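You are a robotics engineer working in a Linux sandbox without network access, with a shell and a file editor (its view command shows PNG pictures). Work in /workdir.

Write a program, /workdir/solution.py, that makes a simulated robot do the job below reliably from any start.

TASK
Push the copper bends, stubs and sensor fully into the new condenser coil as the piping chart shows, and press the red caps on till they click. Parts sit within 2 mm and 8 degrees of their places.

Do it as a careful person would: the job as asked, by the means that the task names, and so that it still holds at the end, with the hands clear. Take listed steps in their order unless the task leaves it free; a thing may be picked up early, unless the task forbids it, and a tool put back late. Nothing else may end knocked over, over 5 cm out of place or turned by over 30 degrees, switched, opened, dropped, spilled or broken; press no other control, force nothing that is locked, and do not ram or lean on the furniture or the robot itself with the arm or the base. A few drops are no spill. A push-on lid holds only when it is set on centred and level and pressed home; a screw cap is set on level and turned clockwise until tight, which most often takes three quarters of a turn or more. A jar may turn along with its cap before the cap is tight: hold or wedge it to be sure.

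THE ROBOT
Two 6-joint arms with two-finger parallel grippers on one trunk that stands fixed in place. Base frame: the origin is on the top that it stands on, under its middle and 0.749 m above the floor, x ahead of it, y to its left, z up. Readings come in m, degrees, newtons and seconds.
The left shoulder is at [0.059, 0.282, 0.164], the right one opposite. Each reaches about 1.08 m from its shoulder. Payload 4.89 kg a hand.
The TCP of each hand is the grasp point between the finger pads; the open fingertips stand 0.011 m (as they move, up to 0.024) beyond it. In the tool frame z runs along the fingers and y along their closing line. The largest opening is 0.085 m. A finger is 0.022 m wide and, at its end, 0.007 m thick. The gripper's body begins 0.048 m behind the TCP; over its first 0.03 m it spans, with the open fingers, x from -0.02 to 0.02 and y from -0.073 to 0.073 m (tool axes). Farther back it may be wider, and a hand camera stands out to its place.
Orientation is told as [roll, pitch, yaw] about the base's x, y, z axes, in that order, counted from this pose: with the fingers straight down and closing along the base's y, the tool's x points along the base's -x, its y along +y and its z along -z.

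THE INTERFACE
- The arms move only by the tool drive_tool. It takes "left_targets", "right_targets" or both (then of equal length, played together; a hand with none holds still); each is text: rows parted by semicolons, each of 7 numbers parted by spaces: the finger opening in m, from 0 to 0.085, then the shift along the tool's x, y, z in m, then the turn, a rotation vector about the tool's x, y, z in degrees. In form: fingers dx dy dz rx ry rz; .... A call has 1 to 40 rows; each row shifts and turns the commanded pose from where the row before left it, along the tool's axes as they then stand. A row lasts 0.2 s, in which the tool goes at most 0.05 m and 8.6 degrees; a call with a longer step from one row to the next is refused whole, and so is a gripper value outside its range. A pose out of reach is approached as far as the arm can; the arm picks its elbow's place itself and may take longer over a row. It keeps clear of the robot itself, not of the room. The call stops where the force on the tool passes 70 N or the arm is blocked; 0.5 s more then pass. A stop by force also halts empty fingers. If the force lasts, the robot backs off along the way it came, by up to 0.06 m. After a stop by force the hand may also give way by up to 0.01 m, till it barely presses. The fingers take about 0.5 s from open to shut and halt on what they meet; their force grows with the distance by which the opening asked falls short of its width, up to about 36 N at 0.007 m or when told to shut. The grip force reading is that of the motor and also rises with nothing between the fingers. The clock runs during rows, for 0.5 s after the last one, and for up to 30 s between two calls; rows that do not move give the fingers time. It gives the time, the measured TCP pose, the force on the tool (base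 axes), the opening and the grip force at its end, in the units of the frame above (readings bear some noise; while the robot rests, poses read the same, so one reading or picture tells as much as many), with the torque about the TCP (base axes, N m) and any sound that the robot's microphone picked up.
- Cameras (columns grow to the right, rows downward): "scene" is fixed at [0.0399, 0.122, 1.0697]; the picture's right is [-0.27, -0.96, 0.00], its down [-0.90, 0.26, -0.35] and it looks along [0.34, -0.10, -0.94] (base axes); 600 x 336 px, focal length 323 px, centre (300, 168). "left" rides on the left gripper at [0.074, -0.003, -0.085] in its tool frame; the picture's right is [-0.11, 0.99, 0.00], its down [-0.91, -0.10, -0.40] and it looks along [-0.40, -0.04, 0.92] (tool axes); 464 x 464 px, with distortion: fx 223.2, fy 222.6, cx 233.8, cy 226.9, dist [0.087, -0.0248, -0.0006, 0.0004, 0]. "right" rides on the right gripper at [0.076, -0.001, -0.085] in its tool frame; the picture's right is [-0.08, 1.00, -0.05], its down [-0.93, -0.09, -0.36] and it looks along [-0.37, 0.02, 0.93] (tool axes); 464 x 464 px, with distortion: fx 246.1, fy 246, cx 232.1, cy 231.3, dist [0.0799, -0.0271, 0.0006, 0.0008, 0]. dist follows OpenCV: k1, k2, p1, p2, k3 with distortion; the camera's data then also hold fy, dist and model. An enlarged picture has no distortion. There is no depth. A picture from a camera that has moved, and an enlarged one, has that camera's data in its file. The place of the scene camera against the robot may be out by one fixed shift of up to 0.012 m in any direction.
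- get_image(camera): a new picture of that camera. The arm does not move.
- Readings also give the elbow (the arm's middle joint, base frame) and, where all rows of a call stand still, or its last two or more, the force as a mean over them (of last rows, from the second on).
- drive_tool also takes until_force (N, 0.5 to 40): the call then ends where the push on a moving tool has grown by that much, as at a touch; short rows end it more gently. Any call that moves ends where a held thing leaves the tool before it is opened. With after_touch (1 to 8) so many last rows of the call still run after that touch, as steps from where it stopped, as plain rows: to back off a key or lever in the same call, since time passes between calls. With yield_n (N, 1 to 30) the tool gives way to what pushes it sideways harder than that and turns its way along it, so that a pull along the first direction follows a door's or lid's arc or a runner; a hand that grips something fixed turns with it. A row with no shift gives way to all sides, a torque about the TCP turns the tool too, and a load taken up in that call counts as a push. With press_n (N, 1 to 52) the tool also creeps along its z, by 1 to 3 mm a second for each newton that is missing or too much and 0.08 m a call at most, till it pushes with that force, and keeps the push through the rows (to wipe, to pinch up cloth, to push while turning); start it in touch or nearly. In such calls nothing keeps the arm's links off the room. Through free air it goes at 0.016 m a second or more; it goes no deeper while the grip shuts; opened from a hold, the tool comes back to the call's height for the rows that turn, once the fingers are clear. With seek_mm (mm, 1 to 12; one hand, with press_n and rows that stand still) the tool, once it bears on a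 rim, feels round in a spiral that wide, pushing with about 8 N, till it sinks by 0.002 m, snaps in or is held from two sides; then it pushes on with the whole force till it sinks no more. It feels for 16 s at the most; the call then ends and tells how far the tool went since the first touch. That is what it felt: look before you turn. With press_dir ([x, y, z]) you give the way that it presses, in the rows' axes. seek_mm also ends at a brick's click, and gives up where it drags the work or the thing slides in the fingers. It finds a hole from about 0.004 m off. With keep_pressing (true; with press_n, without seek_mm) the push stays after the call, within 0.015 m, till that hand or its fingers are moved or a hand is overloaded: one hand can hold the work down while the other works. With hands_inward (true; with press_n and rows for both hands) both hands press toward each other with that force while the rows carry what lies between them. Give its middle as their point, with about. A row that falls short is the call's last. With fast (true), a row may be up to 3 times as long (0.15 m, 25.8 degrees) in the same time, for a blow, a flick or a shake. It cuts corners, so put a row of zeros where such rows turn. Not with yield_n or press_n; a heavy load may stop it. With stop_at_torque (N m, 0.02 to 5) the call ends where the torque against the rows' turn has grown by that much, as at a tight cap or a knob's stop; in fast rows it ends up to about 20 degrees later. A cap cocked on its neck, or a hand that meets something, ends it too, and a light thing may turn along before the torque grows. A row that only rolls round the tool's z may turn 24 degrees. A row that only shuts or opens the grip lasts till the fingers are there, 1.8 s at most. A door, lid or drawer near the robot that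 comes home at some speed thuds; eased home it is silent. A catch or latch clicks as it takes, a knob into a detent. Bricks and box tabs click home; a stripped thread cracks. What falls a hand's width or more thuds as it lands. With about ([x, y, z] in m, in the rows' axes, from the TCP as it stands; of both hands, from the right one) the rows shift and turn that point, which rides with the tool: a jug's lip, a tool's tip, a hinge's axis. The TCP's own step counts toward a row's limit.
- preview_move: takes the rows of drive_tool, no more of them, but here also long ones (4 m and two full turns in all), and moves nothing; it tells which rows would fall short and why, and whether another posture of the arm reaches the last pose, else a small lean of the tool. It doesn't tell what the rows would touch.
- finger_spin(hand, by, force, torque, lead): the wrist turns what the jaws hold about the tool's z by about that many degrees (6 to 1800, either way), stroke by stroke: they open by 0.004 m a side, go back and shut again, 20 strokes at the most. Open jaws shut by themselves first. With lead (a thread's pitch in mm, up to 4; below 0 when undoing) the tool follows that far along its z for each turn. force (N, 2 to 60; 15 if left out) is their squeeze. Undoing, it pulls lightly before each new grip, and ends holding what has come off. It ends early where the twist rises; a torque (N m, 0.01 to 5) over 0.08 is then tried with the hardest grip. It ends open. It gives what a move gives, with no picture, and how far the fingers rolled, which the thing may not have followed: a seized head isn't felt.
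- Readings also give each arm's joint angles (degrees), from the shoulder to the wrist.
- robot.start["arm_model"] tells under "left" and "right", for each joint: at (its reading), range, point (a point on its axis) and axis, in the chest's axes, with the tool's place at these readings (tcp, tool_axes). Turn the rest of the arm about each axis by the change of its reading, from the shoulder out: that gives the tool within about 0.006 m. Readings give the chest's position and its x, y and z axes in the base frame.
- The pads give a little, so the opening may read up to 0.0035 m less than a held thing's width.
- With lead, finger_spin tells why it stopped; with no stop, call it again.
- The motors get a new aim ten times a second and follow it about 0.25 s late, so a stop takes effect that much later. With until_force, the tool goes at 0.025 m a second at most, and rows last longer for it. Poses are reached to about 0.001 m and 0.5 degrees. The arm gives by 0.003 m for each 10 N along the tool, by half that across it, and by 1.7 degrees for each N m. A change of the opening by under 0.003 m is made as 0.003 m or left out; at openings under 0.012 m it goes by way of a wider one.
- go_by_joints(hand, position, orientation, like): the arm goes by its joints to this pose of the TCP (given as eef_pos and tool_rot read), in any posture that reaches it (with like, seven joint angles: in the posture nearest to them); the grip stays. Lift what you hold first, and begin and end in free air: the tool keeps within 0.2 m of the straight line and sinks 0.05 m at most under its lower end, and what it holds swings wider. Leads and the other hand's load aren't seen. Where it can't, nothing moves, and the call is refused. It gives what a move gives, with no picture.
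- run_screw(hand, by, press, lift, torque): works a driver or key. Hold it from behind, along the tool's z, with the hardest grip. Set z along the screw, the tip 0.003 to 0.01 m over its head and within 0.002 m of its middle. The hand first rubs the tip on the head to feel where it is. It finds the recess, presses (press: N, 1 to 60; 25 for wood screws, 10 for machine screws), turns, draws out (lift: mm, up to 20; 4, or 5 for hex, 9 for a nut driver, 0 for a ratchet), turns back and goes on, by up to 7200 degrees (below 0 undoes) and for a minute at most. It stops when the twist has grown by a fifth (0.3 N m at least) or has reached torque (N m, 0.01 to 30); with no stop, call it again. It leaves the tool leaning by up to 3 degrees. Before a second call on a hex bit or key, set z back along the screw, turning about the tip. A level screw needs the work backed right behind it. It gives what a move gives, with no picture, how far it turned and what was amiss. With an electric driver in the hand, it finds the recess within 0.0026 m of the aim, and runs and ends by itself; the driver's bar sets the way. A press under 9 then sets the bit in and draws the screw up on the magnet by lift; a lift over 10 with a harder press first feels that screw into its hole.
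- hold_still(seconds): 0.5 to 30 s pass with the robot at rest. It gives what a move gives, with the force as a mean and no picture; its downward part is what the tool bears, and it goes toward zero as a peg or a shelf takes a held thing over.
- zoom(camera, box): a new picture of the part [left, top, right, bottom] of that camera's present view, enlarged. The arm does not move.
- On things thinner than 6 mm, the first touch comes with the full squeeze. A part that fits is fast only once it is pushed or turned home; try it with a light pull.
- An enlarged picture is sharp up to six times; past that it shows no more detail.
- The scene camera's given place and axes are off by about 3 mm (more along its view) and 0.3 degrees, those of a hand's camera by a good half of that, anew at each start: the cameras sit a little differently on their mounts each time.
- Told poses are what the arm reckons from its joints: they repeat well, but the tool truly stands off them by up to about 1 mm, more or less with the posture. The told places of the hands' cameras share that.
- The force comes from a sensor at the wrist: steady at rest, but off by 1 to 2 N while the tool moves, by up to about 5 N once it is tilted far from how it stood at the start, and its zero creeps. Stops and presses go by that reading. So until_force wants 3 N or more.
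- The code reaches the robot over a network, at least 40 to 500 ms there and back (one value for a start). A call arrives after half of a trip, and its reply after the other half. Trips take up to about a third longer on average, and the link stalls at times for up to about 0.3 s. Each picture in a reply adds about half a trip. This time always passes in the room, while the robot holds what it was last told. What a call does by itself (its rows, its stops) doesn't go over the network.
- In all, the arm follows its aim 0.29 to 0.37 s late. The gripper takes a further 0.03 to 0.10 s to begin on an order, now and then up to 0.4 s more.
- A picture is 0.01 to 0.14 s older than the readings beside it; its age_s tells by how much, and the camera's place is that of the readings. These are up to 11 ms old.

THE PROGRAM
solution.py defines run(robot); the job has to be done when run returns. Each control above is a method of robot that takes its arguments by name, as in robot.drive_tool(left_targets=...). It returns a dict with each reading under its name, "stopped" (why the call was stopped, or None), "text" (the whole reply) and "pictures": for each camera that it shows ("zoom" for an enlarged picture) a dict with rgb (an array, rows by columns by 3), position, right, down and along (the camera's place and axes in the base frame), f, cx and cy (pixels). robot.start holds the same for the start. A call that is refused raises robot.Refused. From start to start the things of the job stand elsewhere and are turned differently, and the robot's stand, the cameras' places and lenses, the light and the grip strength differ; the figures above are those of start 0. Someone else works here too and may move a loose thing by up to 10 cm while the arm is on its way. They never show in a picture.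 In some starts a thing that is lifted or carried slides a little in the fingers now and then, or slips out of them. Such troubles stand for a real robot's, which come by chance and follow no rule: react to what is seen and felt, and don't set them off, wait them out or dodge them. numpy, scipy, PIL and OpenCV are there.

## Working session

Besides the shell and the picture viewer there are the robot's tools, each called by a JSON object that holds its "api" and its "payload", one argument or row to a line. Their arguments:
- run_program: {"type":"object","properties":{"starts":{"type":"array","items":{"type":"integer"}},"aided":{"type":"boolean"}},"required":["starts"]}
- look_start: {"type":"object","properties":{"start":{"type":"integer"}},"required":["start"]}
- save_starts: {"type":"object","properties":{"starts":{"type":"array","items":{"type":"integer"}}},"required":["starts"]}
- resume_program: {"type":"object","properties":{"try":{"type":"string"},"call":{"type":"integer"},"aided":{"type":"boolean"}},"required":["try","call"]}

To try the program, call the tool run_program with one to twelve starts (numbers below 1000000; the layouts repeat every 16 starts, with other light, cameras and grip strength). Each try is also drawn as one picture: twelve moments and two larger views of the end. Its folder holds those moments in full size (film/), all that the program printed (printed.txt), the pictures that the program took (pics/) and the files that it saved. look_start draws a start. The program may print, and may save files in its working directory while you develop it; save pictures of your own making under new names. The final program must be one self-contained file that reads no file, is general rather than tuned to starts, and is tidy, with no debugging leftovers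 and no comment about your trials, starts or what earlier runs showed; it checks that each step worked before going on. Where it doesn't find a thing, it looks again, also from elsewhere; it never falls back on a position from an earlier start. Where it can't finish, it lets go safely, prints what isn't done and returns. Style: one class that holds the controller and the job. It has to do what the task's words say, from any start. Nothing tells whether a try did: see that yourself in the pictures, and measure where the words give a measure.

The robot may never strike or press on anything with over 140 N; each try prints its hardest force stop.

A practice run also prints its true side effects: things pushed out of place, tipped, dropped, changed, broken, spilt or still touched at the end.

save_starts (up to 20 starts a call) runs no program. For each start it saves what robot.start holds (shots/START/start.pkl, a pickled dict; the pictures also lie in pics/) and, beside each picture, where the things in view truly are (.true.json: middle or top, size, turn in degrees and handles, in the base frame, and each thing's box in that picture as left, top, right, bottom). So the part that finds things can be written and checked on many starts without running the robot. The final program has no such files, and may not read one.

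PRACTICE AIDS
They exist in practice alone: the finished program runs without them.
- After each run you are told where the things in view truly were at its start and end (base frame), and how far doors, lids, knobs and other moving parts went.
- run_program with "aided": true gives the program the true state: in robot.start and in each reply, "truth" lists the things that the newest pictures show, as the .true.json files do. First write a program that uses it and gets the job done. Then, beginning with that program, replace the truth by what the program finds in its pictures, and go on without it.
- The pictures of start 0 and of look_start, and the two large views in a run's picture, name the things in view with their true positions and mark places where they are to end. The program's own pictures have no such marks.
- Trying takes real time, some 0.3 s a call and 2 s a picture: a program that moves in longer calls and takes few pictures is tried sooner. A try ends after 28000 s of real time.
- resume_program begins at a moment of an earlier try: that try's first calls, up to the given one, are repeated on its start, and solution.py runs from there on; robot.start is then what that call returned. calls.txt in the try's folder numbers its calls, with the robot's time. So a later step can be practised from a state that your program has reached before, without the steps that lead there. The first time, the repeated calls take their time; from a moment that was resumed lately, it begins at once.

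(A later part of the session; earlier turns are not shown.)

```bash
cd /workdir && for f in dev/ed.py dev/hooks.py dev/off.py dev/show.py dev/show2.py dev/t3.py dev/t4.py dev/t5.py dev/sum.sh dev/mkres.py; do echo "### $f"; cat $f; done; ls dev runs; df -h . | tail -1
```

```text
### dev/ed.py
class Ed:
    def __init__(s,f='/workdir/dev/main.py'): s.f=f; s.s=open(f).read()
    def rep(s,a,b,n=1):
        assert s.s.count(a)==n,(s.s.count(a),a); s.s=s.s.replace(a,b)
    def span(s,a,b,new):
        assert s.s.count(a)==1,(s.s.count(a),a); i=s.s.index(a); j=s.s.index(b,i+len(a)); s.s=s.s[:i]+new+s.s[j:]
    def fn(s,name,new):
        """replace the def (with its decorators) of this name"""
        import ast
        n=[n for n in ast.walk(ast.parse(s.s)) if isinstance(n,ast.FunctionDef) and n.name==name and (n.col_offset==4)==(new.startswith('    ') or new=='') and n.col_offset<=4]
        assert len(n)==1,(name,len(n)); n=n[0]; L=s.s.split('\n')
        a=min([n.lineno]+[d.lineno for d in n.decorator_list])-1
        L[a:n.end_lineno+(new=='')]=new.rstrip('\n').split('\n') if new else []; s.s='\n'.join(L)
    def save(s):
        compile(s.s,s.f,'exec'); open(s.f,'w').write(s.s)
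### dev/hooks.py


# ---- development hooks (not part of the final program)
import pickle, time, traceback, copy
np.set_printoptions(precision=4, suppress=True, linewidth=220)
TN = {"short": "short return", "tall": "tall cross", "necked": "necked", "collared": "collared", "sensor": "coil sensor", "cap": "dust cap"}
LOG = []
def log(*a):
    LOG.append(' '.join(str(x) for x in a))
    open('log.txt', 'a').write(LOG[-1] + '\n')
def mm(v): return np.round(np.asarray(v) * 1000, 1)
class Rec:
    def __init__(s, r): s.r = r; s.start = r.start; s.Refused = r.Refused; s.truth = r.start.get('truth') or []; s.n = 0; s.pics = 0
    def __getattr__(s, name):
        def f(**kw):
            rep = getattr(s.r, name)(**kw); s.n += 1
            if name in ('zoom', 'get_image'): s.truth = rep.get('truth') or []; s.pics += 1
            if rep.get('stopped') and 'as much as was asked' not in rep['stopped']: log('   STOP call', s.n, rep['stopped'][:200])
            if name == 'drive_tool':
                ex = [l for l in rep['text'].split('\n') if not l.startswith(('left_', 'right_', 'right joints', 'left joints', 'chest', 't:', 'stopped', 'stops so far'))]
                if ex: log('   NOTE call', s.n, 't', rep['t'], str(ex)[:300])
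            return rep
        return f
def slim(views): return [SimpleNamespace(**{k: ((v * 255).astype(np.uint8) if k == 'seen' else v) for k, v in vars(w).items() if k not in ('masks', 'warmth', 'light')}) for w in views]
class Dev(CoilFitter):
    k = 0
    def dump(s, tag, **kw):
        s.k += 1
        kw['self'] = {k: v for k, v in vars(s).items() if k != 'robot'}
        kw['self']['state'] = {k: v for k, v in s.state.items() if k != 'pictures'}
        kw['truth'] = s.robot.truth; kw['call'] = s.robot.n
        kw['self']['lens'] = {k: SimpleNamespace(**dict(vars(v), rgb=np.zeros(v.rgb.shape[:2] + (0,)))) for k, v in s.lens.items()}
        pickle.dump(kw, open('%03d_%s.pkl' % (s.k, tag), 'wb'))
    def true(s, kind, p):
        c = [t for t in s.robot.truth if TN[kind] in t['name']]
        if not c: return None
        t = min(c, key=lambda t: norm(np.array(t['centre']) - p))
        return t if norm(np.array(t['centre']) - p) < 0.03 else None
    def cmp(s, kind, T):
        p = apply(T, s.shape(kind).middle); t = s.true(kind, p)
        tilt = np.degrees(np.arccos(np.clip(T[2, 2], -1, 1))); yaw = np.degrees(np.arctan2(T[1, 0], T[0, 0]))
        o = f'{kind} at {mm(p)} tilt {tilt:.1f}'
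        if t: o += f' ERR {mm(p - t["centre"])} truetilt {t["tilt"]}' + (f' dyaw {(yaw - t["yaw"] + 90) % 180 - 90:.1f}' if kind in SPAN else '')
        return o
    def fit_coil(s, views, coil, rim_height=None):
        s.dump('coil', views=views, coil=coil, rim=rim_height)
        r = super().fit_coil(views, coil, rim_height); log('coil', r[0], mm(r[1][:3, 3]), turn_of(r[1]), rim_height); return r
    def locate_chart(s, view):
        s.dump('chart', views=[view]); r = super().locate_chart(view); log('chart', (inv(s.work) @ r[0])[:3, 3], s.decode_chart(r[1]) is not None); return r
    def find_parts(s, views):
        s.dump('survey', views=slim(views)); t = time.process_time()
        r = super().find_parts(views)
        log('survey', s.k, 'call', s.robot.n, 'cpu %.1f' % (time.process_time() - t))
        for p in r: log('    S %.2f' % p.quality, s.cmp(p.kind, p.pose))
        return r
    def best_fit(s, guesses, shifts, views, spread):
        r = super().best_fit(guesses, shifts, views, spread)
        s.dump('held' if s.held else 'fit', views=slim(views), guesses=guesses, shifts=shifts, spread=spread, result=r)
        if s.held:
            d = r.pose @ inv(s.held.pose)
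            log('  held', s.k, 'q %.2f' % r.quality, 'foot moved', mm((r.pose - s.held.pose)[:3, 3]), np.round(turn_of(d), 1), s.cmp(r.kind, s.tool(s.worker) @ r.pose))
        else: log('  fit', s.k, len(views), 'q %.2f' % r.quality, s.cmp(r.kind, r.pose))
        return r
    def handle(s, part, kinds):
        log('HANDLE', part.kind, mm(s.middle(part)), 'call', s.robot.n, 't', s.state['t'], 'cpu %.0f' % time.process_time())
        return super().handle(part, kinds)
    def pick(s, part, grip):
        log('  pick', grip.hand, 'w', mm(grip.width), 'cost %.1f' % grip.cost, 'tooltilt %.0f' % np.degrees(np.arccos(min(1, -grip.tool[2, 2]))), 'room', mm(s.room(grip.hand, grip.tool, grip.gap, s.obstacles(but=part))), 'q', np.round(joints_for(grip.hand, grip.tool)), 'call', s.robot.n)
        super().pick(part, grip); log('  picked', mm(s.state[grip.hand + '_opening']), 't', s.state['t'])
    def feel_down(s, hand, goal, force):
        r = super().feel_down(hand, goal, force); log('  feel', mm(s.tool(hand)[:3, 3] - (s.tgt if s.tgt is not None else goal)[:3, 3]), s.state[hand + '_wrist_force']); return r
    tgt = None
    def insert(s, placing):
        log('  insert', placing.slot.label, 'tooltilt %.0f' % np.degrees(np.arccos(min(1, -placing.tool[2, 2]))), 'room', mm(s.room(placing.hand, placing.tool, placing.gap, s.obstacles())), 'call', s.robot.n); s.tgt = placing.tool
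        try: r = super().insert(placing)
        finally: s.tgt = None
        if not r: log('  INSERT FAILED')
        return r
    def set_down(s, rest):
        log('  SETDOWN', mm(rest.pose[:3, 3]), 'upright' if rest.pose[2, 2] > .9 else 'lying', 'call', s.robot.n); return super().set_down(rest)
    top = None
    def press(s, hand, force, rows=6, **o):
        a = s.tool(hand)[:3, 3]; r = super().press(hand, force, rows, **o)
        if s.top is not None: log('  press', s.pk, hand, 'from', mm(a - s.top), 'to', mm(s.tool(hand)[:3, 3] - s.top), s.state[hand + '_wrist_force'], 'click' if s.clicked else '')
        return r
    def press_home(s, hand, slot):
        s.top = apply(s.seat(hand, slot), (0, 0, HEIGHT[slot.kind] * s.scale + fingertip(0))); s.pk = slot.kind
        try: return super().press_home(hand, slot)
        finally: s.top = None
    def attempt(s, step, *a):
        def f(*a):
            try: return step(*a)
            except RuntimeError as e:
                log('SETBACK', e, 'call', s.robot.n, 't', s.state['t'], [f.name for f in traceback.extract_tb(e.__traceback__)][1:]); s.dump('setback'); raise
        return super().attempt(f, *a)
    def final(s):
        if not s.robot.truth or not s.slots: return
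        seen = {}
        for h, y in (('left', 0.1), ('right', -0.1)):
            s.set_gap(h, WIDE); s.travel(h, s.work @ downward((0.0, y, 0.25)))
            for dy in (-0.05, 0.05):
                s.look(h, apply(s.work, (0, y + dy, 0.1)), 0.08)
                for i, sl in enumerate(s.slots):
                    t = s.true(sl.kind, apply(s.work @ sl.pose, s.shape(sl.kind).middle))
                    if t: seen[i] = t
        for i, sl in enumerate(s.slots):
            t = seen.get(i)
            log('FINAL', sl.kind, sl.label, *((mm(t['centre'] - apply(s.work @ sl.pose, s.shape(sl.kind).middle)), t['tilt'], t['foot_top_z']) if t else ['MISSING']))
def run(robot):
    t = time.time(); d = Dev(Rec(robot))
    try:
        d.run(); log('END', sum(s.home for s in d.slots), 'calls', d.robot.n, 'pics', d.robot.pics, 't', d.state['t'], 'real %.0f cpu %.0f' % (time.time() - t, time.process_time()))
        d.final()
    except Exception:
        log(traceback.format_exc()); print('CRASH'); d.dump('crash')
### dev/off.py
import sys, os; os.environ['OMP_NUM_THREADS']='1'; os.environ['OPENBLAS_NUM_THREADS']='1'
sys.path[:0]=['/workdir/dev','/workdir']
import pickle, glob, time, json
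import main as M
from main import *
from mont import mont
from tools_truth import truth
np.set_printoptions(precision=4, suppress=True, linewidth=220)
def mm(v): return np.round(np.asarray(v) * 1000, 1)
KN={"short return bend":"short","tall crossover bend":"tall","necked liquid stub":"necked","collared gas stub":"collared","blue coil sensor":"sensor","red dust cap":"cap"}
def layout(i):
    P=[]
    for s in range(i%16,56,16):
        for t in truth(s):
            if t['name'] in KN and all(norm(np.array(t['centre'])-p['centre'])>.01 for p in P): P.append(t)
    return P
def fresh(s):
    return CoilFitter(SimpleNamespace(start=pickle.load(open(f'/workdir/shots/{s}/start.pkl','rb'))))
def undump(f):
    d=pickle.load(open(f,'rb')); c=CoilFitter.__new__(CoilFitter); c.__dict__.update(d['self'])
    for v in d.get('views',[]):
        if hasattr(v,'seen'): v.seen=(v.seen/255).astype(np.float32)
    return c,d
### dev/show.py
"""show.py pkl... : views with the fitted outline and masks"""
from off import *
CROP=float(os.environ.get('CROP',.065))
def remask(c,d):
    r=d['result']; p=apply(r.pose,c.shape(r.kind).middle)
    for v in d['views']: (c.mark_colours if c.held else c.mark_parts)(v,p)
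def panels(c,d,r=None,masks=True,size=300):
    r=r or d['result']; out=[]
    for v in d['views']:
        im=v.rgb[...,::-1].copy()
        pts=project(v,apply(r.pose,c.outline(r.kind,r.pose,v)[0]))
        for q in pts[::2]: cv2.circle(im,tuple(int(x) for x in q),1,(0,255,0),-1)
        out.append(im)
        if masks:
            m=np.dstack([v.masks['blue'],v.masks['warm'],v.masks['red']])*200+(1-v.seen[...,None])*55
            out.append(m.astype(np.uint8))
        ctr=pts.mean(0); k=size/(CROP*pixels_per_metre(v,r.pose[:3,3])); A=np.array([[k,0,size/2-k*ctr[0]],[0,k,size/2-k*ctr[1]]])
        out[-1]=cv2.warpAffine(out[-1],A,(size,size)); out[-2]=cv2.warpAffine(v.rgb[...,::-1].copy(),A,(size,size))
        for q in pts[::2]@A[:,:2].T+A[:,2]:
            for j in (-1,-2): cv2.circle(out[j],tuple(int(x+.5) for x in q),0,(255,255,255),-1)
    return out
if __name__=='__main__':
    ims=[];lab=[]
    for a in sys.argv[1:]:
        run,s,k=a.split(':'); f=glob.glob(f'/workdir/runs/{int(run):03d}_start{s}/{int(k):03d}_*.pkl')[0]
        c,d=undump(f); remask(c,d); 
        if os.environ.get('REFIT') and '_fit' in f: d['result']=c.fit_resting(COLOUR.get(d['result'].kind,'copper'),c.middle(d['result']),d['views'])
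        P=panels(c,d)[:4]; ims+=P; lab+=[a+' %s %.2f'%(d['result'].kind,d['result'].quality)]*len(P)
    mont('/workdir/pics/a.png',ims,4,labels=lab)
### dev/show2.py
"""show2.py run:start:x:y (coil frame mm) : survey crops"""
from off import *
ims=[]
for a in sys.argv[1:]:
    run,s,x,y=a.split(':')[:4]; k=int((a.split(':')+[0])[4]); c,d=undump(sorted(glob.glob(f'../runs/{int(run):03d}_start{s}/*_survey.pkl'))[k])
    p=apply(c.work,(float(x)/1000,float(y)/1000,.02))
    V=sorted(d['views'],key=lambda v:norm(v.camera[:3,3]-p)-sample(v.seen,project(v,p[None]))[0])[:3]
    for v in V:
        c.mark_parts(v,v.camera[:3,3]*[1,1,0]+[.075,0,0]); q=project(v,p); k=3.; A=np.array([[k,0,100-k*q[0]],[0,k,100-k*q[1]]])
        m=(np.dstack([v.masks['blue'],v.masks['warm'],v.masks['red']])*200+(1-v.seen[...,None])*55).astype(np.uint8)
        ims+=[cv2.warpAffine(i,A,(200,200)) for i in (v.rgb[...,::-1].copy(),m)]
mont('../pics/a.png',ims,6)
### dev/t3.py
"""regression: coil spotting and close fits"""
from off import *
from show import remask
from multiprocessing import Pool
def true(d,c,kind,p):
    L=[t for t in d['truth'] if t['name'] in KN]
    t=min(L,key=lambda t:norm(t['centre']-p),default=None)
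    return t if t and norm(t['centre']-p)<.025 else None
def one(f):
    c,d=undump(f); remask(c,d); r0=d['result']
    pt=np.mean([apply(fr,c.shape(k).middle) for k,fr in d['guesses']],0)
    r=c.fit_resting(COLOUR.get(r0.kind,'copper'),pt,d['views'])
    p=c.middle(r); t=true(d,c,r.kind,p)
    return f[8:-8],r.kind,round(float(r.quality),2),mm(p),round(float(np.degrees(np.arccos(np.clip(r.pose[2,2],-1,1))))),t
if __name__=='__main__':
    fs=sorted(sum((glob.glob(f'../runs/{a}/*_fit.pkl') for a in sys.argv[1:]),[])); Q={}; done=set()
    for f,k,q,p,tilt,t in Pool(2).imap(one,fs):
        key=(f[:-4],k,tuple(np.round(p[:2]/20)))
        if t is None: Q.setdefault('none '+k,[]).append(q)
        else: Q.setdefault(k,[]).append(q)
        if key in done: continue
        if t is None:
            if q>.55: print(f,k,q,p,tilt,'NO TRUTH'); done.add(key)
        elif KN[t['name']]!=k or norm(p-mm(t['centre']))>2.3 or abs(min(tilt,180-tilt)-min(t['tilt'],180-t['tilt']))>4 or q<.7: print(f,k,q,p-mm(t['centre']),tilt,t['tilt'],KN[t['name']]); done.add(key)
    for k in sorted(Q): print(k,len(Q[k]),np.percentile(Q[k],[0,10,50,90,100]))
### dev/t4.py
"""regression: first surveys"""
from off import *
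from multiprocessing import Pool
def one(f):
    s=int(f.split('start')[1].split('/')[0]); c,d=undump(f)
    for v in d['views']: c.mark_parts(v,v.camera[:3,3]*[1,1,0]+[.075,0,0])
    P=c.find_parts(d['views']); L=layout(s); o=[]; lo=1
    for p in P:
        t=min(L,key=lambda t:norm(t['centre']-c.middle(p))); e=c.middle(p)-t['centre']; w=apply(inv(c.work),c.middle(p))
        if norm(e)<.02:
            lo=min(lo,p.quality)
            if norm(e)>.007 or KN[t['name']]!=p.kind or (p.pose[2,2]<.5)!=(t['tilt']>45): o.append(f"{KN[t['name']]}->{p.kind}{'(lying)'*int(p.pose[2,2]<.5)} {p.quality:.2f} e{norm(e)*1000:.0f}")
        elif w[1]<.42: o.append(f"+{p.kind} {p.quality:.2f} {np.round(w[:2]*1000)}")
    o+=[f"MISS {KN[t['name']]} {np.round(apply(inv(c.work),t['centre'])[:2]*1000)}" for t in L if min(norm(t['centre']-c.middle(p)) for p in P)>.02]
    return f'{s}: n{len(P)}/{len(L)} lo {lo:.2f} '+'; '.join(o)
if __name__=='__main__':
    fs=[sorted(glob.glob(d+'/*_survey.pkl'))[:1] for a in sys.argv[1:] for d in sorted(glob.glob('../runs/'+a))]
    for r in Pool(2).imap(one,sum(fs,[])): print(r)
### dev/t5.py
from off import *
for d_ in sorted(glob.glob('../runs/012_*'))+['../runs/010_start0']:
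    J=[json.load(open(f)) for f in glob.glob(d_+'/pics/*zoom.json')]; R={}
    for f in sorted(glob.glob(d_+'/*_held.pkl')):
        c,d=undump(f); r=d['result']; h=c.worker; w=OTHER[h]
        if r.quality<.8 or len(d['guesses'])!=13 or len(R.get(h,[]))>11: continue
        cam=c.tool(w)@c.mount[w]@c.trim[w]
        raw=inv(c.tool(h))@c.coil[h]@inv(c.coil[w])@cam; v=d['views'][1]
        p=c.middle(r); q=apply(raw@inv(v.camera),p)
        T=[t for t in d['truth'] if KN.get(t['name'])==r.kind and t['centre'][2]>.17]
        if not T: continue
        tl=c.tool(h); R.setdefault(h,[]).append(np.r_[(apply(tl,p)-T[0]['centre'])[[0,2]],(apply(tl,q)-T[0]['centre'])[[0,2]],(apply(tl@c.held.pose,c.shape(r.kind).middle)-T[0]['centre'])[[0,2]]])
    for h in R: print(d_[8:],h,len(R[h]),'reg x z, raw x z, prior x z',mm(np.median(R[h],0)),'sd',mm(np.std(R[h],0))[:4])
### dev/sum.sh
#!/bin/bash
# sum.sh NNN : one block per try
for d in /workdir/runs/$1_*; do echo "== $(basename $d) $(grep -h ^END $d/log.txt) | home $(grep -c '^FINAL.*\[' $d/log.txt)"; grep -h -E "SETBACK|STOP call|FAILED|SETDOWN|Error|NOTE" $d/log.txt | grep -v -e "heard: snap'" -e "it sank" | cut -c1-${2:-150} | head -${3:-8}; done
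### dev/mkres.py
"""mkres.py state.pkl [script.py]: solution.py that goes on from a dumped state"""
import sys, pickle, base64
d=pickle.load(open(sys.argv[1],'rb')); st=d['self']
body=open(sys.argv[2]).read() if len(sys.argv)>2 else '''
def job(d):
    d.prepare = lambda: None
    d.run(); log('END', sum(s.home for s in d.slots)); d.final()
'''
src=open('/workdir/dev/main.py').read()+open('/workdir/dev/hooks.py').read()+body+f'''
def run(robot):
    import base64
    st = pickle.loads(base64.b64decode({base64.b64encode(pickle.dumps(st))!r}))
    d = Dev.__new__(Dev); d.__dict__.update(st); d.robot = Rec(robot); d.robot.n = {d.get('call',0)}
    try: job(d)
    except Exception:
        log(traceback.format_exc()); print('CRASH')
'''
open('/workdir/solution.py','w').write(src); print('call',d.get('call'))
dev:
base.py
c1.py
e1.py
e2.py
e3.py
e4.py
ed.py
hooks.py
main.py
main_v1.py
mkres.py
off.py
show.py
show2.py
sum.sh
t1.py
t2.py
t3.py
t4.py
t5.py
u.py
x1.py
x2.py

runs:
002_start1
003_start0
006_start0
007_start10
007_start15
007_start30
007_start4
008_start0
009_start0
010_start0
011_start0
012_start1
012_start10
012_start11
012_start12
012_start2
012_start3
012_start4
012_start5
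012_start6
012_start7
012_start8
012_start9
013_start0
013_start1
/dev/vda        252G  4.4G   77G   6% /
```

View /workdir/start0/pics/000_scene.png

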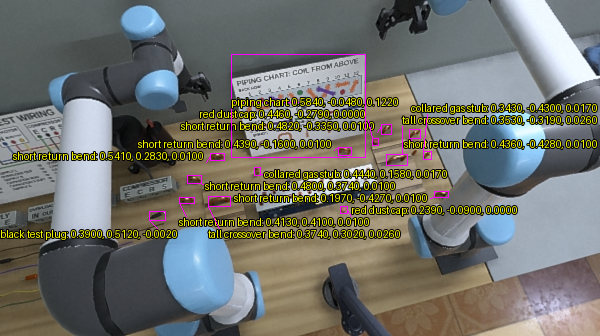

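```bash
cd /workdir && ls runs/012_start12 | grep -v pkl; ls runs/012_start12/film; bash dev/sum.sh 012 170 7
```

```text
calls.txt
film
film.png
log.txt
pics
printed.txt
solution.py
00_0s.png
01_40s.png
02_82s.png
03_120s.png
04_172s.png
05_242s.png
06_375s.png
07_527s.png
08_688s.png
09_807s.png
10_949s.png
11_1095s.png
== 012_start1 END 13 calls 810 pics 236 t 1510.4 real 1379 cpu 67 | home 0
  INSERT FAILED
  INSERT FAILED
  INSERT FAILED
  SETDOWN [ 491.7 -140.2   -1.1] upright call 106
SETBACK the left hand has no clear way call 122 t 228.1 ['handle', 'handle', 'measure_held', 'travel']
  SETDOWN [ 659.5 -226.4   -1.1] upright call 123
SETBACK the left hand has no clear way call 123 t 229.7 ['recover', 'put_aside', 'set_down', 'set_down', 'travel']
== 012_start10 END 0 calls 46 pics 14 t 87.0 real 67 cpu 2 | home 0
SETBACK the left hand has no clear way call 44 t 79.3 ['prepare', 'read_chart', 'travel']
== 012_start11 END 0 calls 40 pics 14 t 88.3 real 67 cpu 2 | home 0
SETBACK the left hand has no clear way call 39 t 86.8 ['prepare', 'calibrate', 'travel']
SETBACK the left hand cannot get out of the way call 40 t 88.3 ['park']
== 012_start12 END 17 calls 523 pics 115 t 1081.9 real 961 cpu 27 | home 17
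   STOP call 97 stopped in row 5 (left hand): the force on the tool passed its limit at 70 N (the readings are from after the stop); the commanded pose is now the measure
   STOP call 275 stopped in row 5 (right hand): the force on the tool passed its limit at 70 N (the readings are from after the stop); the commanded pose is now the measu
SETBACK the right hand was held up call 433 t 890.1 ['handle', 'handle', 'examine', 'travel', 'park', 'go']
SETBACK the left hand was held up call 465 t 960.1 ['handle', 'handle', 'examine', 'travel', 'park', 'go']
== 012_start2 END 16 calls 1215 pics 285 t 2438.7 real 2196 cpu 58 | home 16
  INSERT FAILED
  INSERT FAILED
  INSERT FAILED
SETBACK the short bend is not seen well in the fingers call 187 t 341.4 ['handle', 'handle', 'measure_held']
  SETDOWN [209.1  80.5  -3.9] upright call 187
  INSERT FAILED
  INSERT FAILED
== 012_start3 END 0 calls 46 pics 14 t 95.0 real 73 cpu 2 | home 0
SETBACK the left hand has no clear way call 44 t 86.9 ['prepare', 'read_chart', 'travel']
== 012_start4 END 4 calls 1969 pics 494 t 3552.7 real 3323 cpu 102 | home 4
  INSERT FAILED
  INSERT FAILED
  INSERT FAILED
  SETDOWN [534.8 315.2  -6.5] upright call 107
  INSERT FAILED
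  INSERT FAILED
  INSERT FAILED
== 012_start5 END 13 calls 904 pics 292 t 1684.7 real 1481 cpu 106 | home 13
   STOP call 96 stopped in row 6 (left hand): the force on the tool passed its limit at 70 N (the readings are from after the stop); the commanded pose is now the measure
   NOTE call 169 t 316.3 ['the right tool went since the first touch: [-0.0005, -0.0005, -0.006]']
SETBACK the short bend cannot be gripped where it is call 258 t 478.6 ['handle', 'handle']
SETBACK the short bend cannot be gripped where it is call 263 t 485.4 ['handle', 'handle']
SETBACK the short bend cannot be gripped where it is call 268 t 492.4 ['handle', 'handle']
SETBACK the short bend cannot be gripped where it is call 298 t 545.0 ['handle', 'handle']
SETBACK the short bend cannot be gripped where it is call 303 t 552.4 ['handle', 'handle']
== 012_start6 END 15 calls 652 pics 190 t 1096.6 real 1011 cpu 43 | home 15
   NOTE call 180 t 297.8 ["right hand out of reach, approached as far as the arm can: row 2 (row 2: the arm would meet the robot's body; short by 0.006 m and 0.0 degrees)
SETBACK the right hand was held up call 180 t 297.8 ['handle', 'handle', 'pick', 'pick', 'go']
   NOTE call 241 t 406.7 ["right hand out of reach, approached as far as the arm can: row 2 (row 2: the arm would meet the robot's body; short by 0.005 m and 0.0 degrees)
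SETBACK the right hand was held up call 241 t 406.7 ['handle', 'handle', 'pick', 'pick', 'go']
   NOTE call 249 t 419.1 ["right hand out of reach, approached as far as the arm can: row 2 (row 2: the arm would meet the robot's body; short by 0.004 m and 0.0 degrees)
SETBACK no cap is there on a closer look call 506 t 856.4 ['handle', 'handle', 'examine']
SETBACK no cap is there on a closer look call 513 t 869.1 ['handle', 'handle', 'examine']
== 012_start7 END 14 calls 789 pics 244 t 1390.1 real 1229 cpu 61 | home 14
   NOTE call 216 t 388.9 ["right hand out of reach, approached as far as the arm can: row 2 (row 2: the arm would meet the robot's body; short by 0.004 m and 0.0 degrees)
SETBACK the right hand was held up call 216 t 388.9 ['handle', 'handle', 'pick', 'pick', 'go']
SETBACK the short bend cannot be gripped where it is call 245 t 442.3 ['handle', 'handle']
SETBACK the short bend cannot be gripped where it is call 275 t 495.0 ['handle', 'handle']
SETBACK the short bend cannot be gripped where it is call 280 t 501.7 ['handle', 'handle']
SETBACK the short bend cannot be gripped where it is call 310 t 548.5 ['handle', 'handle']
SETBACK the short bend cannot be gripped where it is call 315 t 554.5 ['handle', 'handle']
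== 012_start8 END 13 calls 1001 pics 312 t 1867.1 real 1591 cpu 83 | home 13
   NOTE call 209 t 413.3 ["right hand out of reach, approached as far as the arm can: row 2 (row 2: the arm would meet the robot's body; short by 0.008 m and 0.0 degrees)
SETBACK the right hand was held up call 209 t 413.3 ['handle', 'handle', 'pick', 'pick', 'go']
   STOP call 220 stopped in row 12 (right hand): the held thing left the tool; the commanded pose is now the measured one
   NOTE call 220 t 432.6 ['heard: thud']
SETBACK the right hand was held up call 220 t 432.6 ['handle', 'handle', 'measure_held', 'travel', 'go']
  SETDOWN [ 560.5 -474.    -1.5] upright call 220
SETBACK the short bend is not in the fingers call 221 t 435.7 ['recover', 'put_aside', 'set_down', 'set_down', 'check_grip']
== 012_start9 END 0 calls 46 pics 14 t 83.3 real 59 cpu 2 | home 0
   NOTE call 45 t 77.1 ['left hand out of reach, approached as far as the arm can: row 6 (row 6: the arm would meet the other arm; short by 0.035 m and 6.0 degrees)']
SETBACK the left hand was held up call 45 t 77.1 ['prepare', 'read_chart', 'travel', 'go']
```

View /workdir/runs/012_start12/film.png

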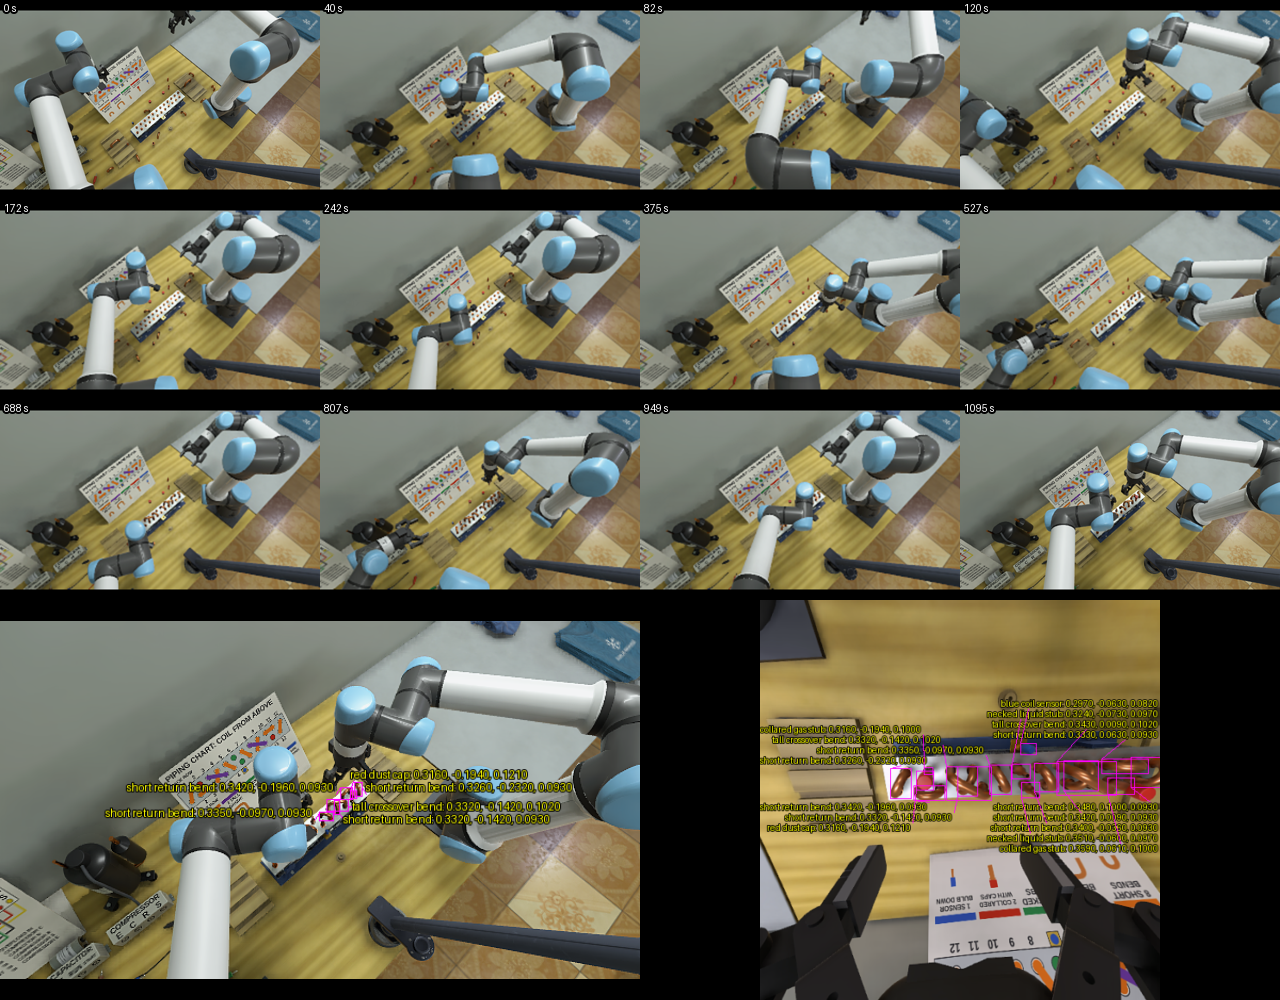

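```bash
cd /workdir && sed -n 1,75p runs/012_start12/log.txt | cut -c1-200; tail -20 runs/012_start12/log.txt
```

```text
coil [ 0.3398 -0.0663  0.0855 -4.0436  0.9713] [ 0.   0.1 -0.4] [-0.0051  0.017   0.0111] None
coil [ 0.3373 -0.0667  0.0838 -3.9249  0.9754] [-0.6 -1.7 -0.8] [ 0.081   0.1247 -0.0235] None
  feel [-0.3  0.3  9.6] [0.8, -0.3, 0.1]
coil [ 0.3373 -0.0667  0.0833 -3.9187  0.9753] [-0.7 -1.9 -0.3] [ 0.0859  0.1341 -0.0329] 0.08328571608492266
coil [ 0.3378 -0.0662  0.0844 -3.8536  0.9755] [-2.7  0.4  0.2] [-0.1141 -0.1756  0.0434] None
  feel [ 0.  -0.2  9.3] [0.0, -0.1, 0.6]
coil [ 0.3378 -0.0662  0.0837 -3.8546  0.9755] [-2.7  0.1  0.7] [-0.1084 -0.1807  0.0355] 0.08368571608492267
chart [0.1919 0.0557 0.    ] True
survey 7 call 72 cpu 7.1
    S 0.83 short at [ 211.7 -468.6    8.8] tilt 0.0 ERR [-0.3  1.4 -0.2] truetilt 0 dyaw -1.0
    S 0.82 short at [ 388.6 -450.4    8.8] tilt 0.0 ERR [-0.4  1.6 -0.2] truetilt 0 dyaw 1.0
    S 0.81 short at [ 203.3 -347.7    8.8] tilt 0.0 ERR [ 0.3  0.3 -0.2] truetilt 0 dyaw 4.0
    S 0.79 short at [ 237.9 -187.7    8.8] tilt 0.0 ERR [ 0.9  0.3 -0.2] truetilt 0 dyaw 3.0
    S 0.77 short at [255.2  24.5   8.8] tilt 0.0 ERR [ 0.2  0.5 -0.2] truetilt 0 dyaw 2.0
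    S 0.76 short at [416.4 -36.    8.8] tilt 0.0 ERR [ 1.4  1.  -0.2] truetilt 0 dyaw -4.0
    S 0.76 collared at [ 430.2 -257.8   15.4] tilt 0.0 ERR [ 0.2  0.2 -0.6] truetilt 0
    S 0.75 necked at [ 479.7 -303.2   12.5] tilt 0.0 ERR [ 0.7 -0.2 -0.5] truetilt 0
    S 0.75 short at [249.  199.3   8.8] tilt 0.0 ERR [ 1.   0.3 -0.2] truetilt 0 dyaw 4.0
    S 0.73 short at [315.7 346.8   8.8] tilt 0.0 ERR [ 0.7 -0.2 -0.2] truetilt 0 dyaw -6.0
    S 0.72 collared at [240.9  81.3  15.4] tilt 0.0
    S 0.71 necked at [347.4 188.3  20.5] tilt 0.0
    S 0.69 tall at [ 360.7 -373.5   24.6] tilt 0.0 ERR [ 0.7  0.5 -0.4] truetilt 0 dyaw 4.0
    S 0.64 tall at [403.4 235.6  20.6] tilt 0.0 ERR [ 1.4  0.6 -4.4] truetilt 0 dyaw 4.0
    S 0.52 cap at [ 434.9 -208.6    3.3] tilt 0.0 ERR [-0.1  0.4  3.3] truetilt 0
    S 0.43 cap at [ 452.8 -100.     3.3] tilt 0.0 ERR [-0.2  0.   3.3] truetilt 0
    S 0.37 sensor at [418.3  79.6  15.3] tilt 0.0 ERR [ 1.3 -0.4  4.3] truetilt 0
HANDLE short [315.7 346.8   8.8] call 72 t 134.3 cpu 10
  fit 8 2 q 0.95 short at [314.8 347.1   8.1] tilt 0.1 ERR [-0.2  0.1 -0.9] truetilt 0 dyaw -0.0
  pick left w 11.7 cost -0.9 tooltilt 0 room 26.0 q [-14. -19. 156. 137.  90.  67.] call 76
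  picked 12.1 t 163.5
  held 9 q 0.90 foot moved [ 0.3 -0.1 -0.7] [-0.2  0.  -0.2] short at [426.4 -31.9 203.4] tilt 0.3 ERR [-0.6  0.1 -0.6] truetilt 0 dyaw 0.8
  insert front 1-back 1 tooltilt 0 room 13.4 call 87
  feel [-0.1  0.1  0.2] [0.2, -0.1, 1.0]
  press short left from [ 0.2 -0.4 -0.2] to [ 0.1 -0.2 -0.7] [-1.1, -1.2, 21.5] 
   STOP call 97 stopped in row 5 (left hand): the force on the tool passed its limit at 70 N (the readings are from after the stop); the commanded pose is now the measured one
  press short left from [ 0.1 -0.2 -0.7] to [-1.1  1.1 -0.3] [0.0, -0.3, 3.9] 
HANDLE short [249.  199.3   8.8] call 98 t 197.3 cpu 11
  fit 10 2 q 0.94 short at [248.8 198.7   8.6] tilt 0.6 ERR [ 0.8 -0.3 -0.4] truetilt 0 dyaw 0.1
  pick left w 11.7 cost -0.6 tooltilt 1 room 5.3 q [ 23. -13. 152. 139.  90.   4.] call 102
  picked 12.1 t 218.0
  held 11 q 0.90 foot moved [ 0.2 -0.  -0.1] [ 0.2 -0.3 -0.1] short at [424.9 -32.5 200.9] tilt 0.2 ERR [-0.1  0.5 -1.1] truetilt 1 dyaw 0.2
  insert front 2-front 3 tooltilt 0 room 14.4 call 112
  feel [-0.1 -0.1  0.1] [0.0, -0.8, 1.0]
  press short left from [ 0.4 -0.7 -0.3] to [ 0.5 -0.2 -0.7] [-3.4, -1.9, 21.9] 
  press short left from [ 0.5 -0.2 -0.7] to [-0.5  0.7 -0.8] [-5.9, 2.3, 51.9] 
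HANDLE short [255.2  24.5   8.8] call 123 t 247.7 cpu 12
  fit 12 2 q 0.95 short at [255.7  23.7   8.5] tilt 0.0 ERR [ 0.7 -0.3 -0.5] truetilt 0 dyaw 0.3
  pick left w 11.7 cost 0.0 tooltilt 0 room 7.9 q [ 46.  10. 131. 141.  90. -16.] call 127
  picked 12.1 t 269.7
  held 13 q 0.90 foot moved [ 0.1 -0.1 -0.3] [-0. -0. -0.] short at [425.  -32.2 201.4] tilt 0.1 ERR [ 0.  -0.2 -0.6] truetilt 0 dyaw 0.2
  insert front 4-back 4 tooltilt 0 room 14.1 call 137
  feel [-0.3  0.2  0.2] [0.1, 0.3, 0.7]
  press short left from [ 0.8  0.2 -0. ] to [ 0.1  1.1 -0.5] [-2.5, 1.9, 24.2] 
  press short left from [ 0.1  1.1 -0.5] to [-0.7  1.7 -0.9] [-6.2, 5.2, 51.8] 
HANDLE short [416.4 -36.    8.8] call 148 t 298.8 cpu 13
  fit 14 2 q 0.96 short at [415.9 -36.9   8.7] tilt 0.4 ERR [ 0.9  0.1 -0.3] truetilt 0 dyaw 0.5
  pick left w 11.7 cost 1.0 tooltilt 15 room 6.5 q [ 32.  24. 110. 132.  75.  81.] call 152
  picked 12.1 t 316.4
  held 15 q 0.90 foot moved [0.7 0.3 0.1] [-0.4  0.3 -0.4] short at [426. -33. 202.] tilt 14.6 ERR [ 0.  0. -1.] truetilt 15 dyaw 0.3
  insert front 6-back 5 tooltilt 15 room 11.2 call 162
  feel [-0.2  0.   0.1] [-0.7, -0.6, 0.3]
  press short left from [-0.1 -0.2 -0. ] to [-0.4 -0.1 -0.5] [-0.2, -0.6, 20.4] 
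  press short left from [-0.4 -0.1 -0.5] to [-0.7  0.3 -0.9] [-3.1, -1.7, 50.5] 
HANDLE short [ 237.9 -187.7    8.8] call 173 t 344.9 cpu 14
  fit 16 2 q 0.96 short at [ 237.6 -187.9    8.3] tilt 0.1 ERR [ 0.6  0.1 -0.7] truetilt 0 dyaw 0.3
  pick right w 11.7 cost -0.1 tooltilt 0 room 31.0 q [ 25. -13. 152. 140.  90.  13.] call 178
  picked 12.1 t 374.7
  held 17 q 0.81 foot moved [-0.9 -0.5  0.1] [ 0.5  0.2 -0.2] short at [ 420.8 -112.8  201.7] tilt 0.6 ERR [-0.2 -0.8 -1.3] truetilt 0 dyaw 0.3
  insert front 12-back 12 tooltilt 1 room 13.3 call 190
  feel [ 0.7 -0.2  0.1] [0.4, -0.1, 0.1]
  press short right from [-0.   0.6 -0.1] to [-0.2  0.4 -0.6] [-2.2, 1.9, 21.7] 
  press short right from [-0.2  0.4 -0.6] to [-0.7  0.3 -1. ] [-6.6, 3.3, 53.0] 
HANDLE short [ 211.7 -468.6    8.8] call 201 t 411.1 cpu 15
  fit 18 2 q 0.95 short at [ 212.  -469.5    8.2] tilt 0.5 ERR [ 0.   0.5 -0.8] truetilt 0 dyaw -0.1
  pick right w 11.7 cost 0.2 tooltilt 15 room 18.2 q [-57. -33. 158. 112.  97. 153.] call 205
   NOTE call 519 t 1068.9 ['heard: snap']
  press cap right from [ 0.2 -0.1  1.4] to [-0.   0.2  0.1] [-2.6, 1.7, 50.8] click
END 17 calls 523 pics 115 t 1081.9 real 961 cpu 27
FINAL necked front 7 [-0.3 -0.1  0.6] 0 [0.075, 0.119]
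FINAL collared front 11 [-0.1 -0.5  0.7] 0 [0.075, 0.124]
FINAL cap front 11 [-0.1 -0.5  0.7] 0 [0.112, 0.129]
FINAL collared back 2 [-0.5 -0.2  0.7] 0 [0.075, 0.124]
FINAL cap back 2 [-0.5 -0.2  0.7] 0 [0.112, 0.129]
FINAL necked back 6 [-0.4 -0.5  0.6] 0 [0.075, 0.119]
FINAL short front 1-back 1 [-1.   0.2  0.3] 0 [0.075, 0.112]
FINAL short front 2-front 3 [-0.4  0.1  0.3] 0 [0.075, 0.112]
FINAL short front 4-back 4 [-0.9 -0.2  0.3] 0 [0.075, 0.112]
FINAL tall front 5-back 3 [ 0.1 -0.2  1.5] 0 [0.075, 0.128]
FINAL short front 6-back 5 [0.1 0.  0.3] 0 [0.075, 0.112]
FINAL short front 8-back 7 [-0.8 -0.6  0.3] 0 [0.075, 0.112]
FINAL short front 9-back 9 [-0.8 -0.4  0.3] 0 [0.075, 0.112]
FINAL tall front 10-back 8 [-0.8 -0.4  1.5] 0 [0.075, 0.128]
FINAL short front 12-back 12 [-0.7  0.1  0.3] 0 [0.075, 0.112]
FINAL short back 10-back 11 [-0.3 -0.7  0.3] 0 [0.075, 0.112]
FINAL sensor the well [0.  0.4 0.5] 2 [0.062, 0.103]
```

```bash
cd /workdir/dev && cat x2.py; cat t2.py; python t2.py 2>&1 | tail -50
```

```text
def run(robot):
    import pickle, re
    d = CoilFitter(robot); rng = np.random.default_rng(int(abs(robot.start['right_eef_pos'][0]) * 1e4)); out = []
    for hand in SIDE:
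        x, y, z = d.aim[hand][:3, 3]
        d.go(hand, raised(d.aim[hand], max(0.38 - z, 0)), downward((min(x, 0.45), y, 0.38)))
    for hand in SIDE: d.park(hand)
    def prev(hand, way):
        poses = [d.aim[hand]] + way
        rows = [inv(a) @ b for a, b in zip(poses, poses[1:])]
        text = "; ".join(" ".join(f"{v:.6f}" for v in (0.025, *c[:3, 3], *turn_of(c))) for c in rows)
        try: return robot.preview_move(**{hand + '_targets': text})['text']
        except robot.Refused as e: return 'REFUSED ' + str(e)
    while len(out) < 330:
        hand = 'right' if len(out) % 2 else 'left'; mode = len(out) % 3
        if mode < 2:
            a, r = rng.uniform(-1.6, 1.6), rng.uniform(0.11, 0.24)
            p = (0.06 + r * math.cos(a), SIDE[hand] * 0.42 + r * math.sin(a), rng.uniform(0.02, 0.07)); tilt = rng.choice([0, 15, 30, 45])
        else:
            p = (rng.uniform(0.12, 0.45), -SIDE[hand] * rng.uniform(-0.1, 0.4), rng.uniform(0.02, 0.4)); tilt = rng.choice([0, 0, 20, 40])
        goal = downward(p, rng.uniform(-180, 180), tilt * rng.choice([-1, 1]))
        q, q0 = joints_for(hand, goal), joints_for(hand, d.aim[hand])
        if q is None: continue
        room = d.clearance(hand, goal, 0.025, np.vstack([d.screens()[:5], d.arm_solids(OTHER[hand])]), -1)
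        if room < -0.012 or (room > 0.05 and q[2] < 154): continue
        mid = downward((0.42, SIDE[hand] * (0.42 if mode < 2 else 0.15), 0.25)); mid[:3, :3] = goal[:3, :3]
        qm = joints_for(hand, mid)
        if qm is None: continue
        way = d.sweep(hand, q0, qm)[::-3][::-1] + d.sweep(hand, qm, q)[::-2][::-1]
        if len(way) > 40: continue
        out.append((hand, way, prev(hand, way)))
    pickle.dump((out, {k: v for k, v in d.state.items() if k != 'pictures'}), open('prev.pkl', 'wb'))
from off import *
import re, collections
c=fresh(0); S=[]
for f in sorted(glob.glob('../runs/013_*/prev.pkl')):
    out,st=pickle.load(open(f,'rb')); c.state=st
    for h,w,t in out:
        tool=w[-1]; q=joints_for(h,tool); sh,el,wr,_=arm_frames(h,q); L=link_solids(); H=hand_solids(0.025); sc=c.screens()
        A={'fore':moved(el,L[1]),'w1':moved(wr,L[2][:1]),'w2':moved(wr,L[2][1:]),'body':moved(tool,H[-3:-2]),'cam':moved(tool,H[-1:]),'box':moved(tool,H[-2:-1]),'fing':moved(tool,H[:-3])}
        B={'base':sc[3:5][[h=='right',h=='left']],'sh':moved(sh,L[0][:1]),'up':moved(sh,L[0][1:]),'fore':moved(el,L[1]),'foot':sc[:2],'mast':sc[2:3],'other':c.arm_solids(OTHER[h])}
        D={}
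        for a in A:
            b_=balls(A[a])
            for b in B:
                if (a,b) in (('fore','fore'),('fore','up'),('w1','fore'),('w2','fore')): continue
                D[a,b]=(distances(b_[:,:3],B[b])-b_[:,3]).min()
        m=re.search(r'row \d+: ([^;)]*)',t); why=m.group(1) if m else t[:30]
        m=re.search(r'short by ([\d.]+)',t)
        S.append((why,D,q,float(m.group(1)) if m else 0,t,len(w),tool,h))
print(collections.Counter(s[0] for s in S))
ok=[s for s in S if s[0].startswith('every')]
M={k:min(s[1][k] for s in ok) for k in S[0][1]}
print({k:float(mm(v)) for k,v in M.items() if v<.09}, 'max elbow',max(s[2][2] for s in ok))
cnt=collections.Counter(); top={}
for s in S:
    if s[0].startswith('every'): continue
    ex=[k for k in M if s[1][k]<min(M[k],.08)]
    if len(ex)==1: cnt[ex[0]]+=1; top.setdefault(ex[0],[]).append(float(mm(s[1][ex[0]])))
    if not ex:
        ks=sorted(M,key=lambda k:s[1][k]-min(M[k],.05))[:2]; print(s[0][-12:],np.round(s[2]),s[3],[(k,float(mm(s[1][k]))) for k in ks],re.findall(r'short: ([^(]*)',s[4]),s[5])
for k in top: print(k,len(top[k]),sorted(top[k])[-4:])
robot's body [-23. -10. 148.  93. 100. -10.] 0.004 [(('fing', 'base'), 33.7), (('cam', 'up'), 29.7)] ['row 7 '] 7
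robot's body [-32. -28. 157. 108. 112. 135.] 0.008 [(('fing', 'sh'), 30.8), (('fing', 'base'), 29.7)] ['row 13 '] 13
he other arm [ 64.  21.  90. 111.  90.  59.] 0.023 [(('fing', 'other'), 7.8), (('w2', 'other'), 12.9)] ['row 11 '] 11
he other arm [ 71.   8. 104. 144. 115.  33.] 0.025 [(('fing', 'other'), 6.7), (('w2', 'other'), 0.1)] ['row 11 '] 11
he other arm [  65.   15.   85.  100.   90. -112.] 0.033 [(('body', 'other'), -5.0), (('fing', 'other'), 5.8)] ['row 13 '] 13
robot's body [  6. -33. 159. 126.  90.  22.] 0.005 [(('w1', 'base'), 28.7), (('fore', 'base'), 27.3)] ['row 6 '] 6
he other arm [57. 28. 84. 80. 65. 35.] 0.004 [(('body', 'fore'), 59.4), (('fing', 'other'), 25.7)] ['row 11 '] 11
he other arm [ 64.  18.  75.  92.  90. 149.] 0.024 [(('w2', 'other'), -8.9), (('w1', 'other'), 2.0)] ['row 11 '] 11
robot's body [-114.  -36.  159.  123.   90.  -42.] 0.005 [(('w1', 'base'), 29.4), (('fore', 'base'), 28.1)] ['row 12 '] 12
he other arm [ 66.  41.  45.  86.  90. -64.] 0.034 [(('fing', 'other'), 10.6), (('w2', 'other'), 7.2)] ['row 13 '] 13
he other arm [ 78.   7.  97.  81. 124. -53.] 0.018 [(('body', 'fore'), 49.5), (('cam', 'fore'), 20.1)] ['row 8, 9 '] 9
robot's body [ 36. -36. 158. 122.  90. -10.] 0.016 [(('cam', 'up'), 15.0), (('w1', 'base'), 35.0)] ['row 8 '] 8
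he other arm [65. 38. 46. 85. 90.  3.] 0.03 [(('w2', 'other'), 2.9), (('w1', 'other'), 16.1)] ['row 12 '] 12
he other arm [ 63.  40.  60. 100.  90. 109.] 0.012 [(('fing', 'other'), 4.0), (('w1', 'other'), 20.9)] ['row 13 '] 13
he other arm [ 67.  44.  38.  82.  90. -20.] 0.06 [(('w2', 'other'), -4.9), (('w1', 'other'), 7.5)] ['row 13 '] 13
he other arm [ 69.   3. 100. 103.  90. 128.] 0.028 [(('body', 'other'), -3.0), (('w2', 'other'), 2.9)] ['row 11 '] 11
he other arm [66. 36. 35. 71. 90. 19.] 0.023 [(('cam', 'other'), 1.5), (('w1', 'other'), 12.1)] ['row 12 '] 12
robot's body [ 73.  -6. 151. 106. 114. 153.] 0.017 [(('fing', 'base'), 24.8), (('body', 'fore'), 58.0)] ['row 13 '] 13
he other arm [ 65.  27.  79. 146.  82.  -9.] 0.019 [(('fing', 'other'), 11.1), (('w2', 'other'), 5.2)] ['row 15 '] 15
he other arm [ 74.  35. 102. 150. 128.  69.] 0.014 [(('fing', 'other'), 3.1), (('body', 'fore'), 45.7)] ['row 12 '] 12
he other arm [ 61.  37.  65. 101.  90. -40.] 0.009 [(('fing', 'other'), 22.1), (('body', 'fore'), 67.3)] ['row 12 '] 12
he other arm [ 65.  21.  90. 111.  90.  77.] 0.022 [(('fing', 'other'), 7.2), (('cam', 'other'), -4.6)] ['row 11 '] 11
he other arm [ 62.  12.  89. 102. 110. -89.] 0.009 [(('body', 'fore'), 60.9), (('body', 'other'), 18.4)] ['row 10 '] 10
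he other arm [ 64.  10.  85.  96. 110. -90.] 0.021 [(('body', 'other'), -7.0), (('w2', 'other'), -2.3)] ['row 10 '] 10
robot's body [  5. -19. 155. 106. 125. 135.] 0.021 [(('fing', 'base'), 25.9), (('body', 'fore'), 48.0)] ['row 12 '] 12
he other arm [ 58.  12. 112. 158.  68. 152.] 0.009 [(('fing', 'other'), 9.7), (('cam', 'other'), 5.1)] ['row 13 '] 13
robot's body [ 52.  -4. 157. 123. 126. 134.] 0.016 [(('body', 'fore'), 47.6), (('box', 'fore'), 44.2)] ['row 12 '] 12
he other arm [ 64.  13. 117. 166.  71. -24.] 0.009 [(('box', 'other'), 13.6), (('fing', 'other'), 16.2)] ['row 12 '] 12
robot's body [-118.  -45.  159.  114.   90.   67.] 0.005 [(('w1', 'base'), 30.0), (('fore', 'base'), 28.6)] ['row 17 '] 17
robot's body [-120.  -34.  159.  126.   90.  147.] 0.006 [(('w1', 'base'), 29.4), (('fore', 'base'), 28.1)] ['row 27 '] 27
he other arm [67. 46. 22. 68. 90. 77.] 0.025 [(('w2', 'other'), -9.2), (('w1', 'other'), 6.6)] ['row 13 '] 13
robot's body [-114.  -48.  159.  111.   90.  -43.] 0.005 [(('cam', 'sh'), -1.9), (('w1', 'base'), 31.1)] ['row 12 '] 12
he other arm [  70.   11.  100.  111.   90. -145.] 0.016 [(('body', 'other'), -4.1), (('w2', 'other'), -2.9)] ['row 30, 31, 32 '] 32
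robot's body [ 20. -28. 159. 131.  90.  90.] 0.005 [(('w2', 'up'), 6.2), (('w1', 'base'), 28.9)] ['row 10 '] 10
robot's body [ 72. -32. 159. 115. 118. 113.] 0.003 [(('w1', 'base'), 32.2), (('fore', 'base'), 30.9)] ['row 11 '] 11
he other arm [ 63.   7.  93. 100.  90.  28.] 0.008 [(('body', 'other'), 9.5), (('w2', 'other'), 11.5)] ['row 10 '] 10
robot's body [ -1.  -6. 157. 120. 124. -43.] 0.013 [(('cam', 'fore'), 18.8), (('body', 'fore'), 49.1)] ['row 7 '] 7
he other arm [ 66.  44.  36.  80.  90. 101.] 0.031 [(('w2', 'other'), 9.6), (('body', 'fore'), 67.3)] ['row 13 '] 13
he other arm [ 62.  26.  88. 115.  90. 140.] 0.024 [(('cam', 'other'), -9.0), (('body', 'fore'), 67.3)] ['row 11 '] 11
he other arm [ 66.  22.  56.  59.  97. -20.] 0.031 [(('body', 'other'), -7.9), (('w2', 'other'), -0.7)] ['row 10 '] 10
he other arm [63. 36. 74. 72. 76. 17.] 0.04 [(('box', 'other'), 11.9), (('body', 'other'), 2.7)] ['row 11 '] 11
('cam', 'up') 10 [10.1, 10.8, 12.1, 12.5]
('fing', 'other') 4 [-8.2, -1.6, -0.4, 0.2]
('cam', 'base') 1 [7.9]
('body', 'other') 1 [-11.6]
('w1', 'other') 2 [-5.0, -3.4]
('fing', 'sh') 2 [18.6, 23.1]
('fing', 'base') 7 [15.5, 16.8, 19.5, 19.6]
('w2', 'other') 1 [-9.6]
('box', 'other') 1 [-2.6]
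```

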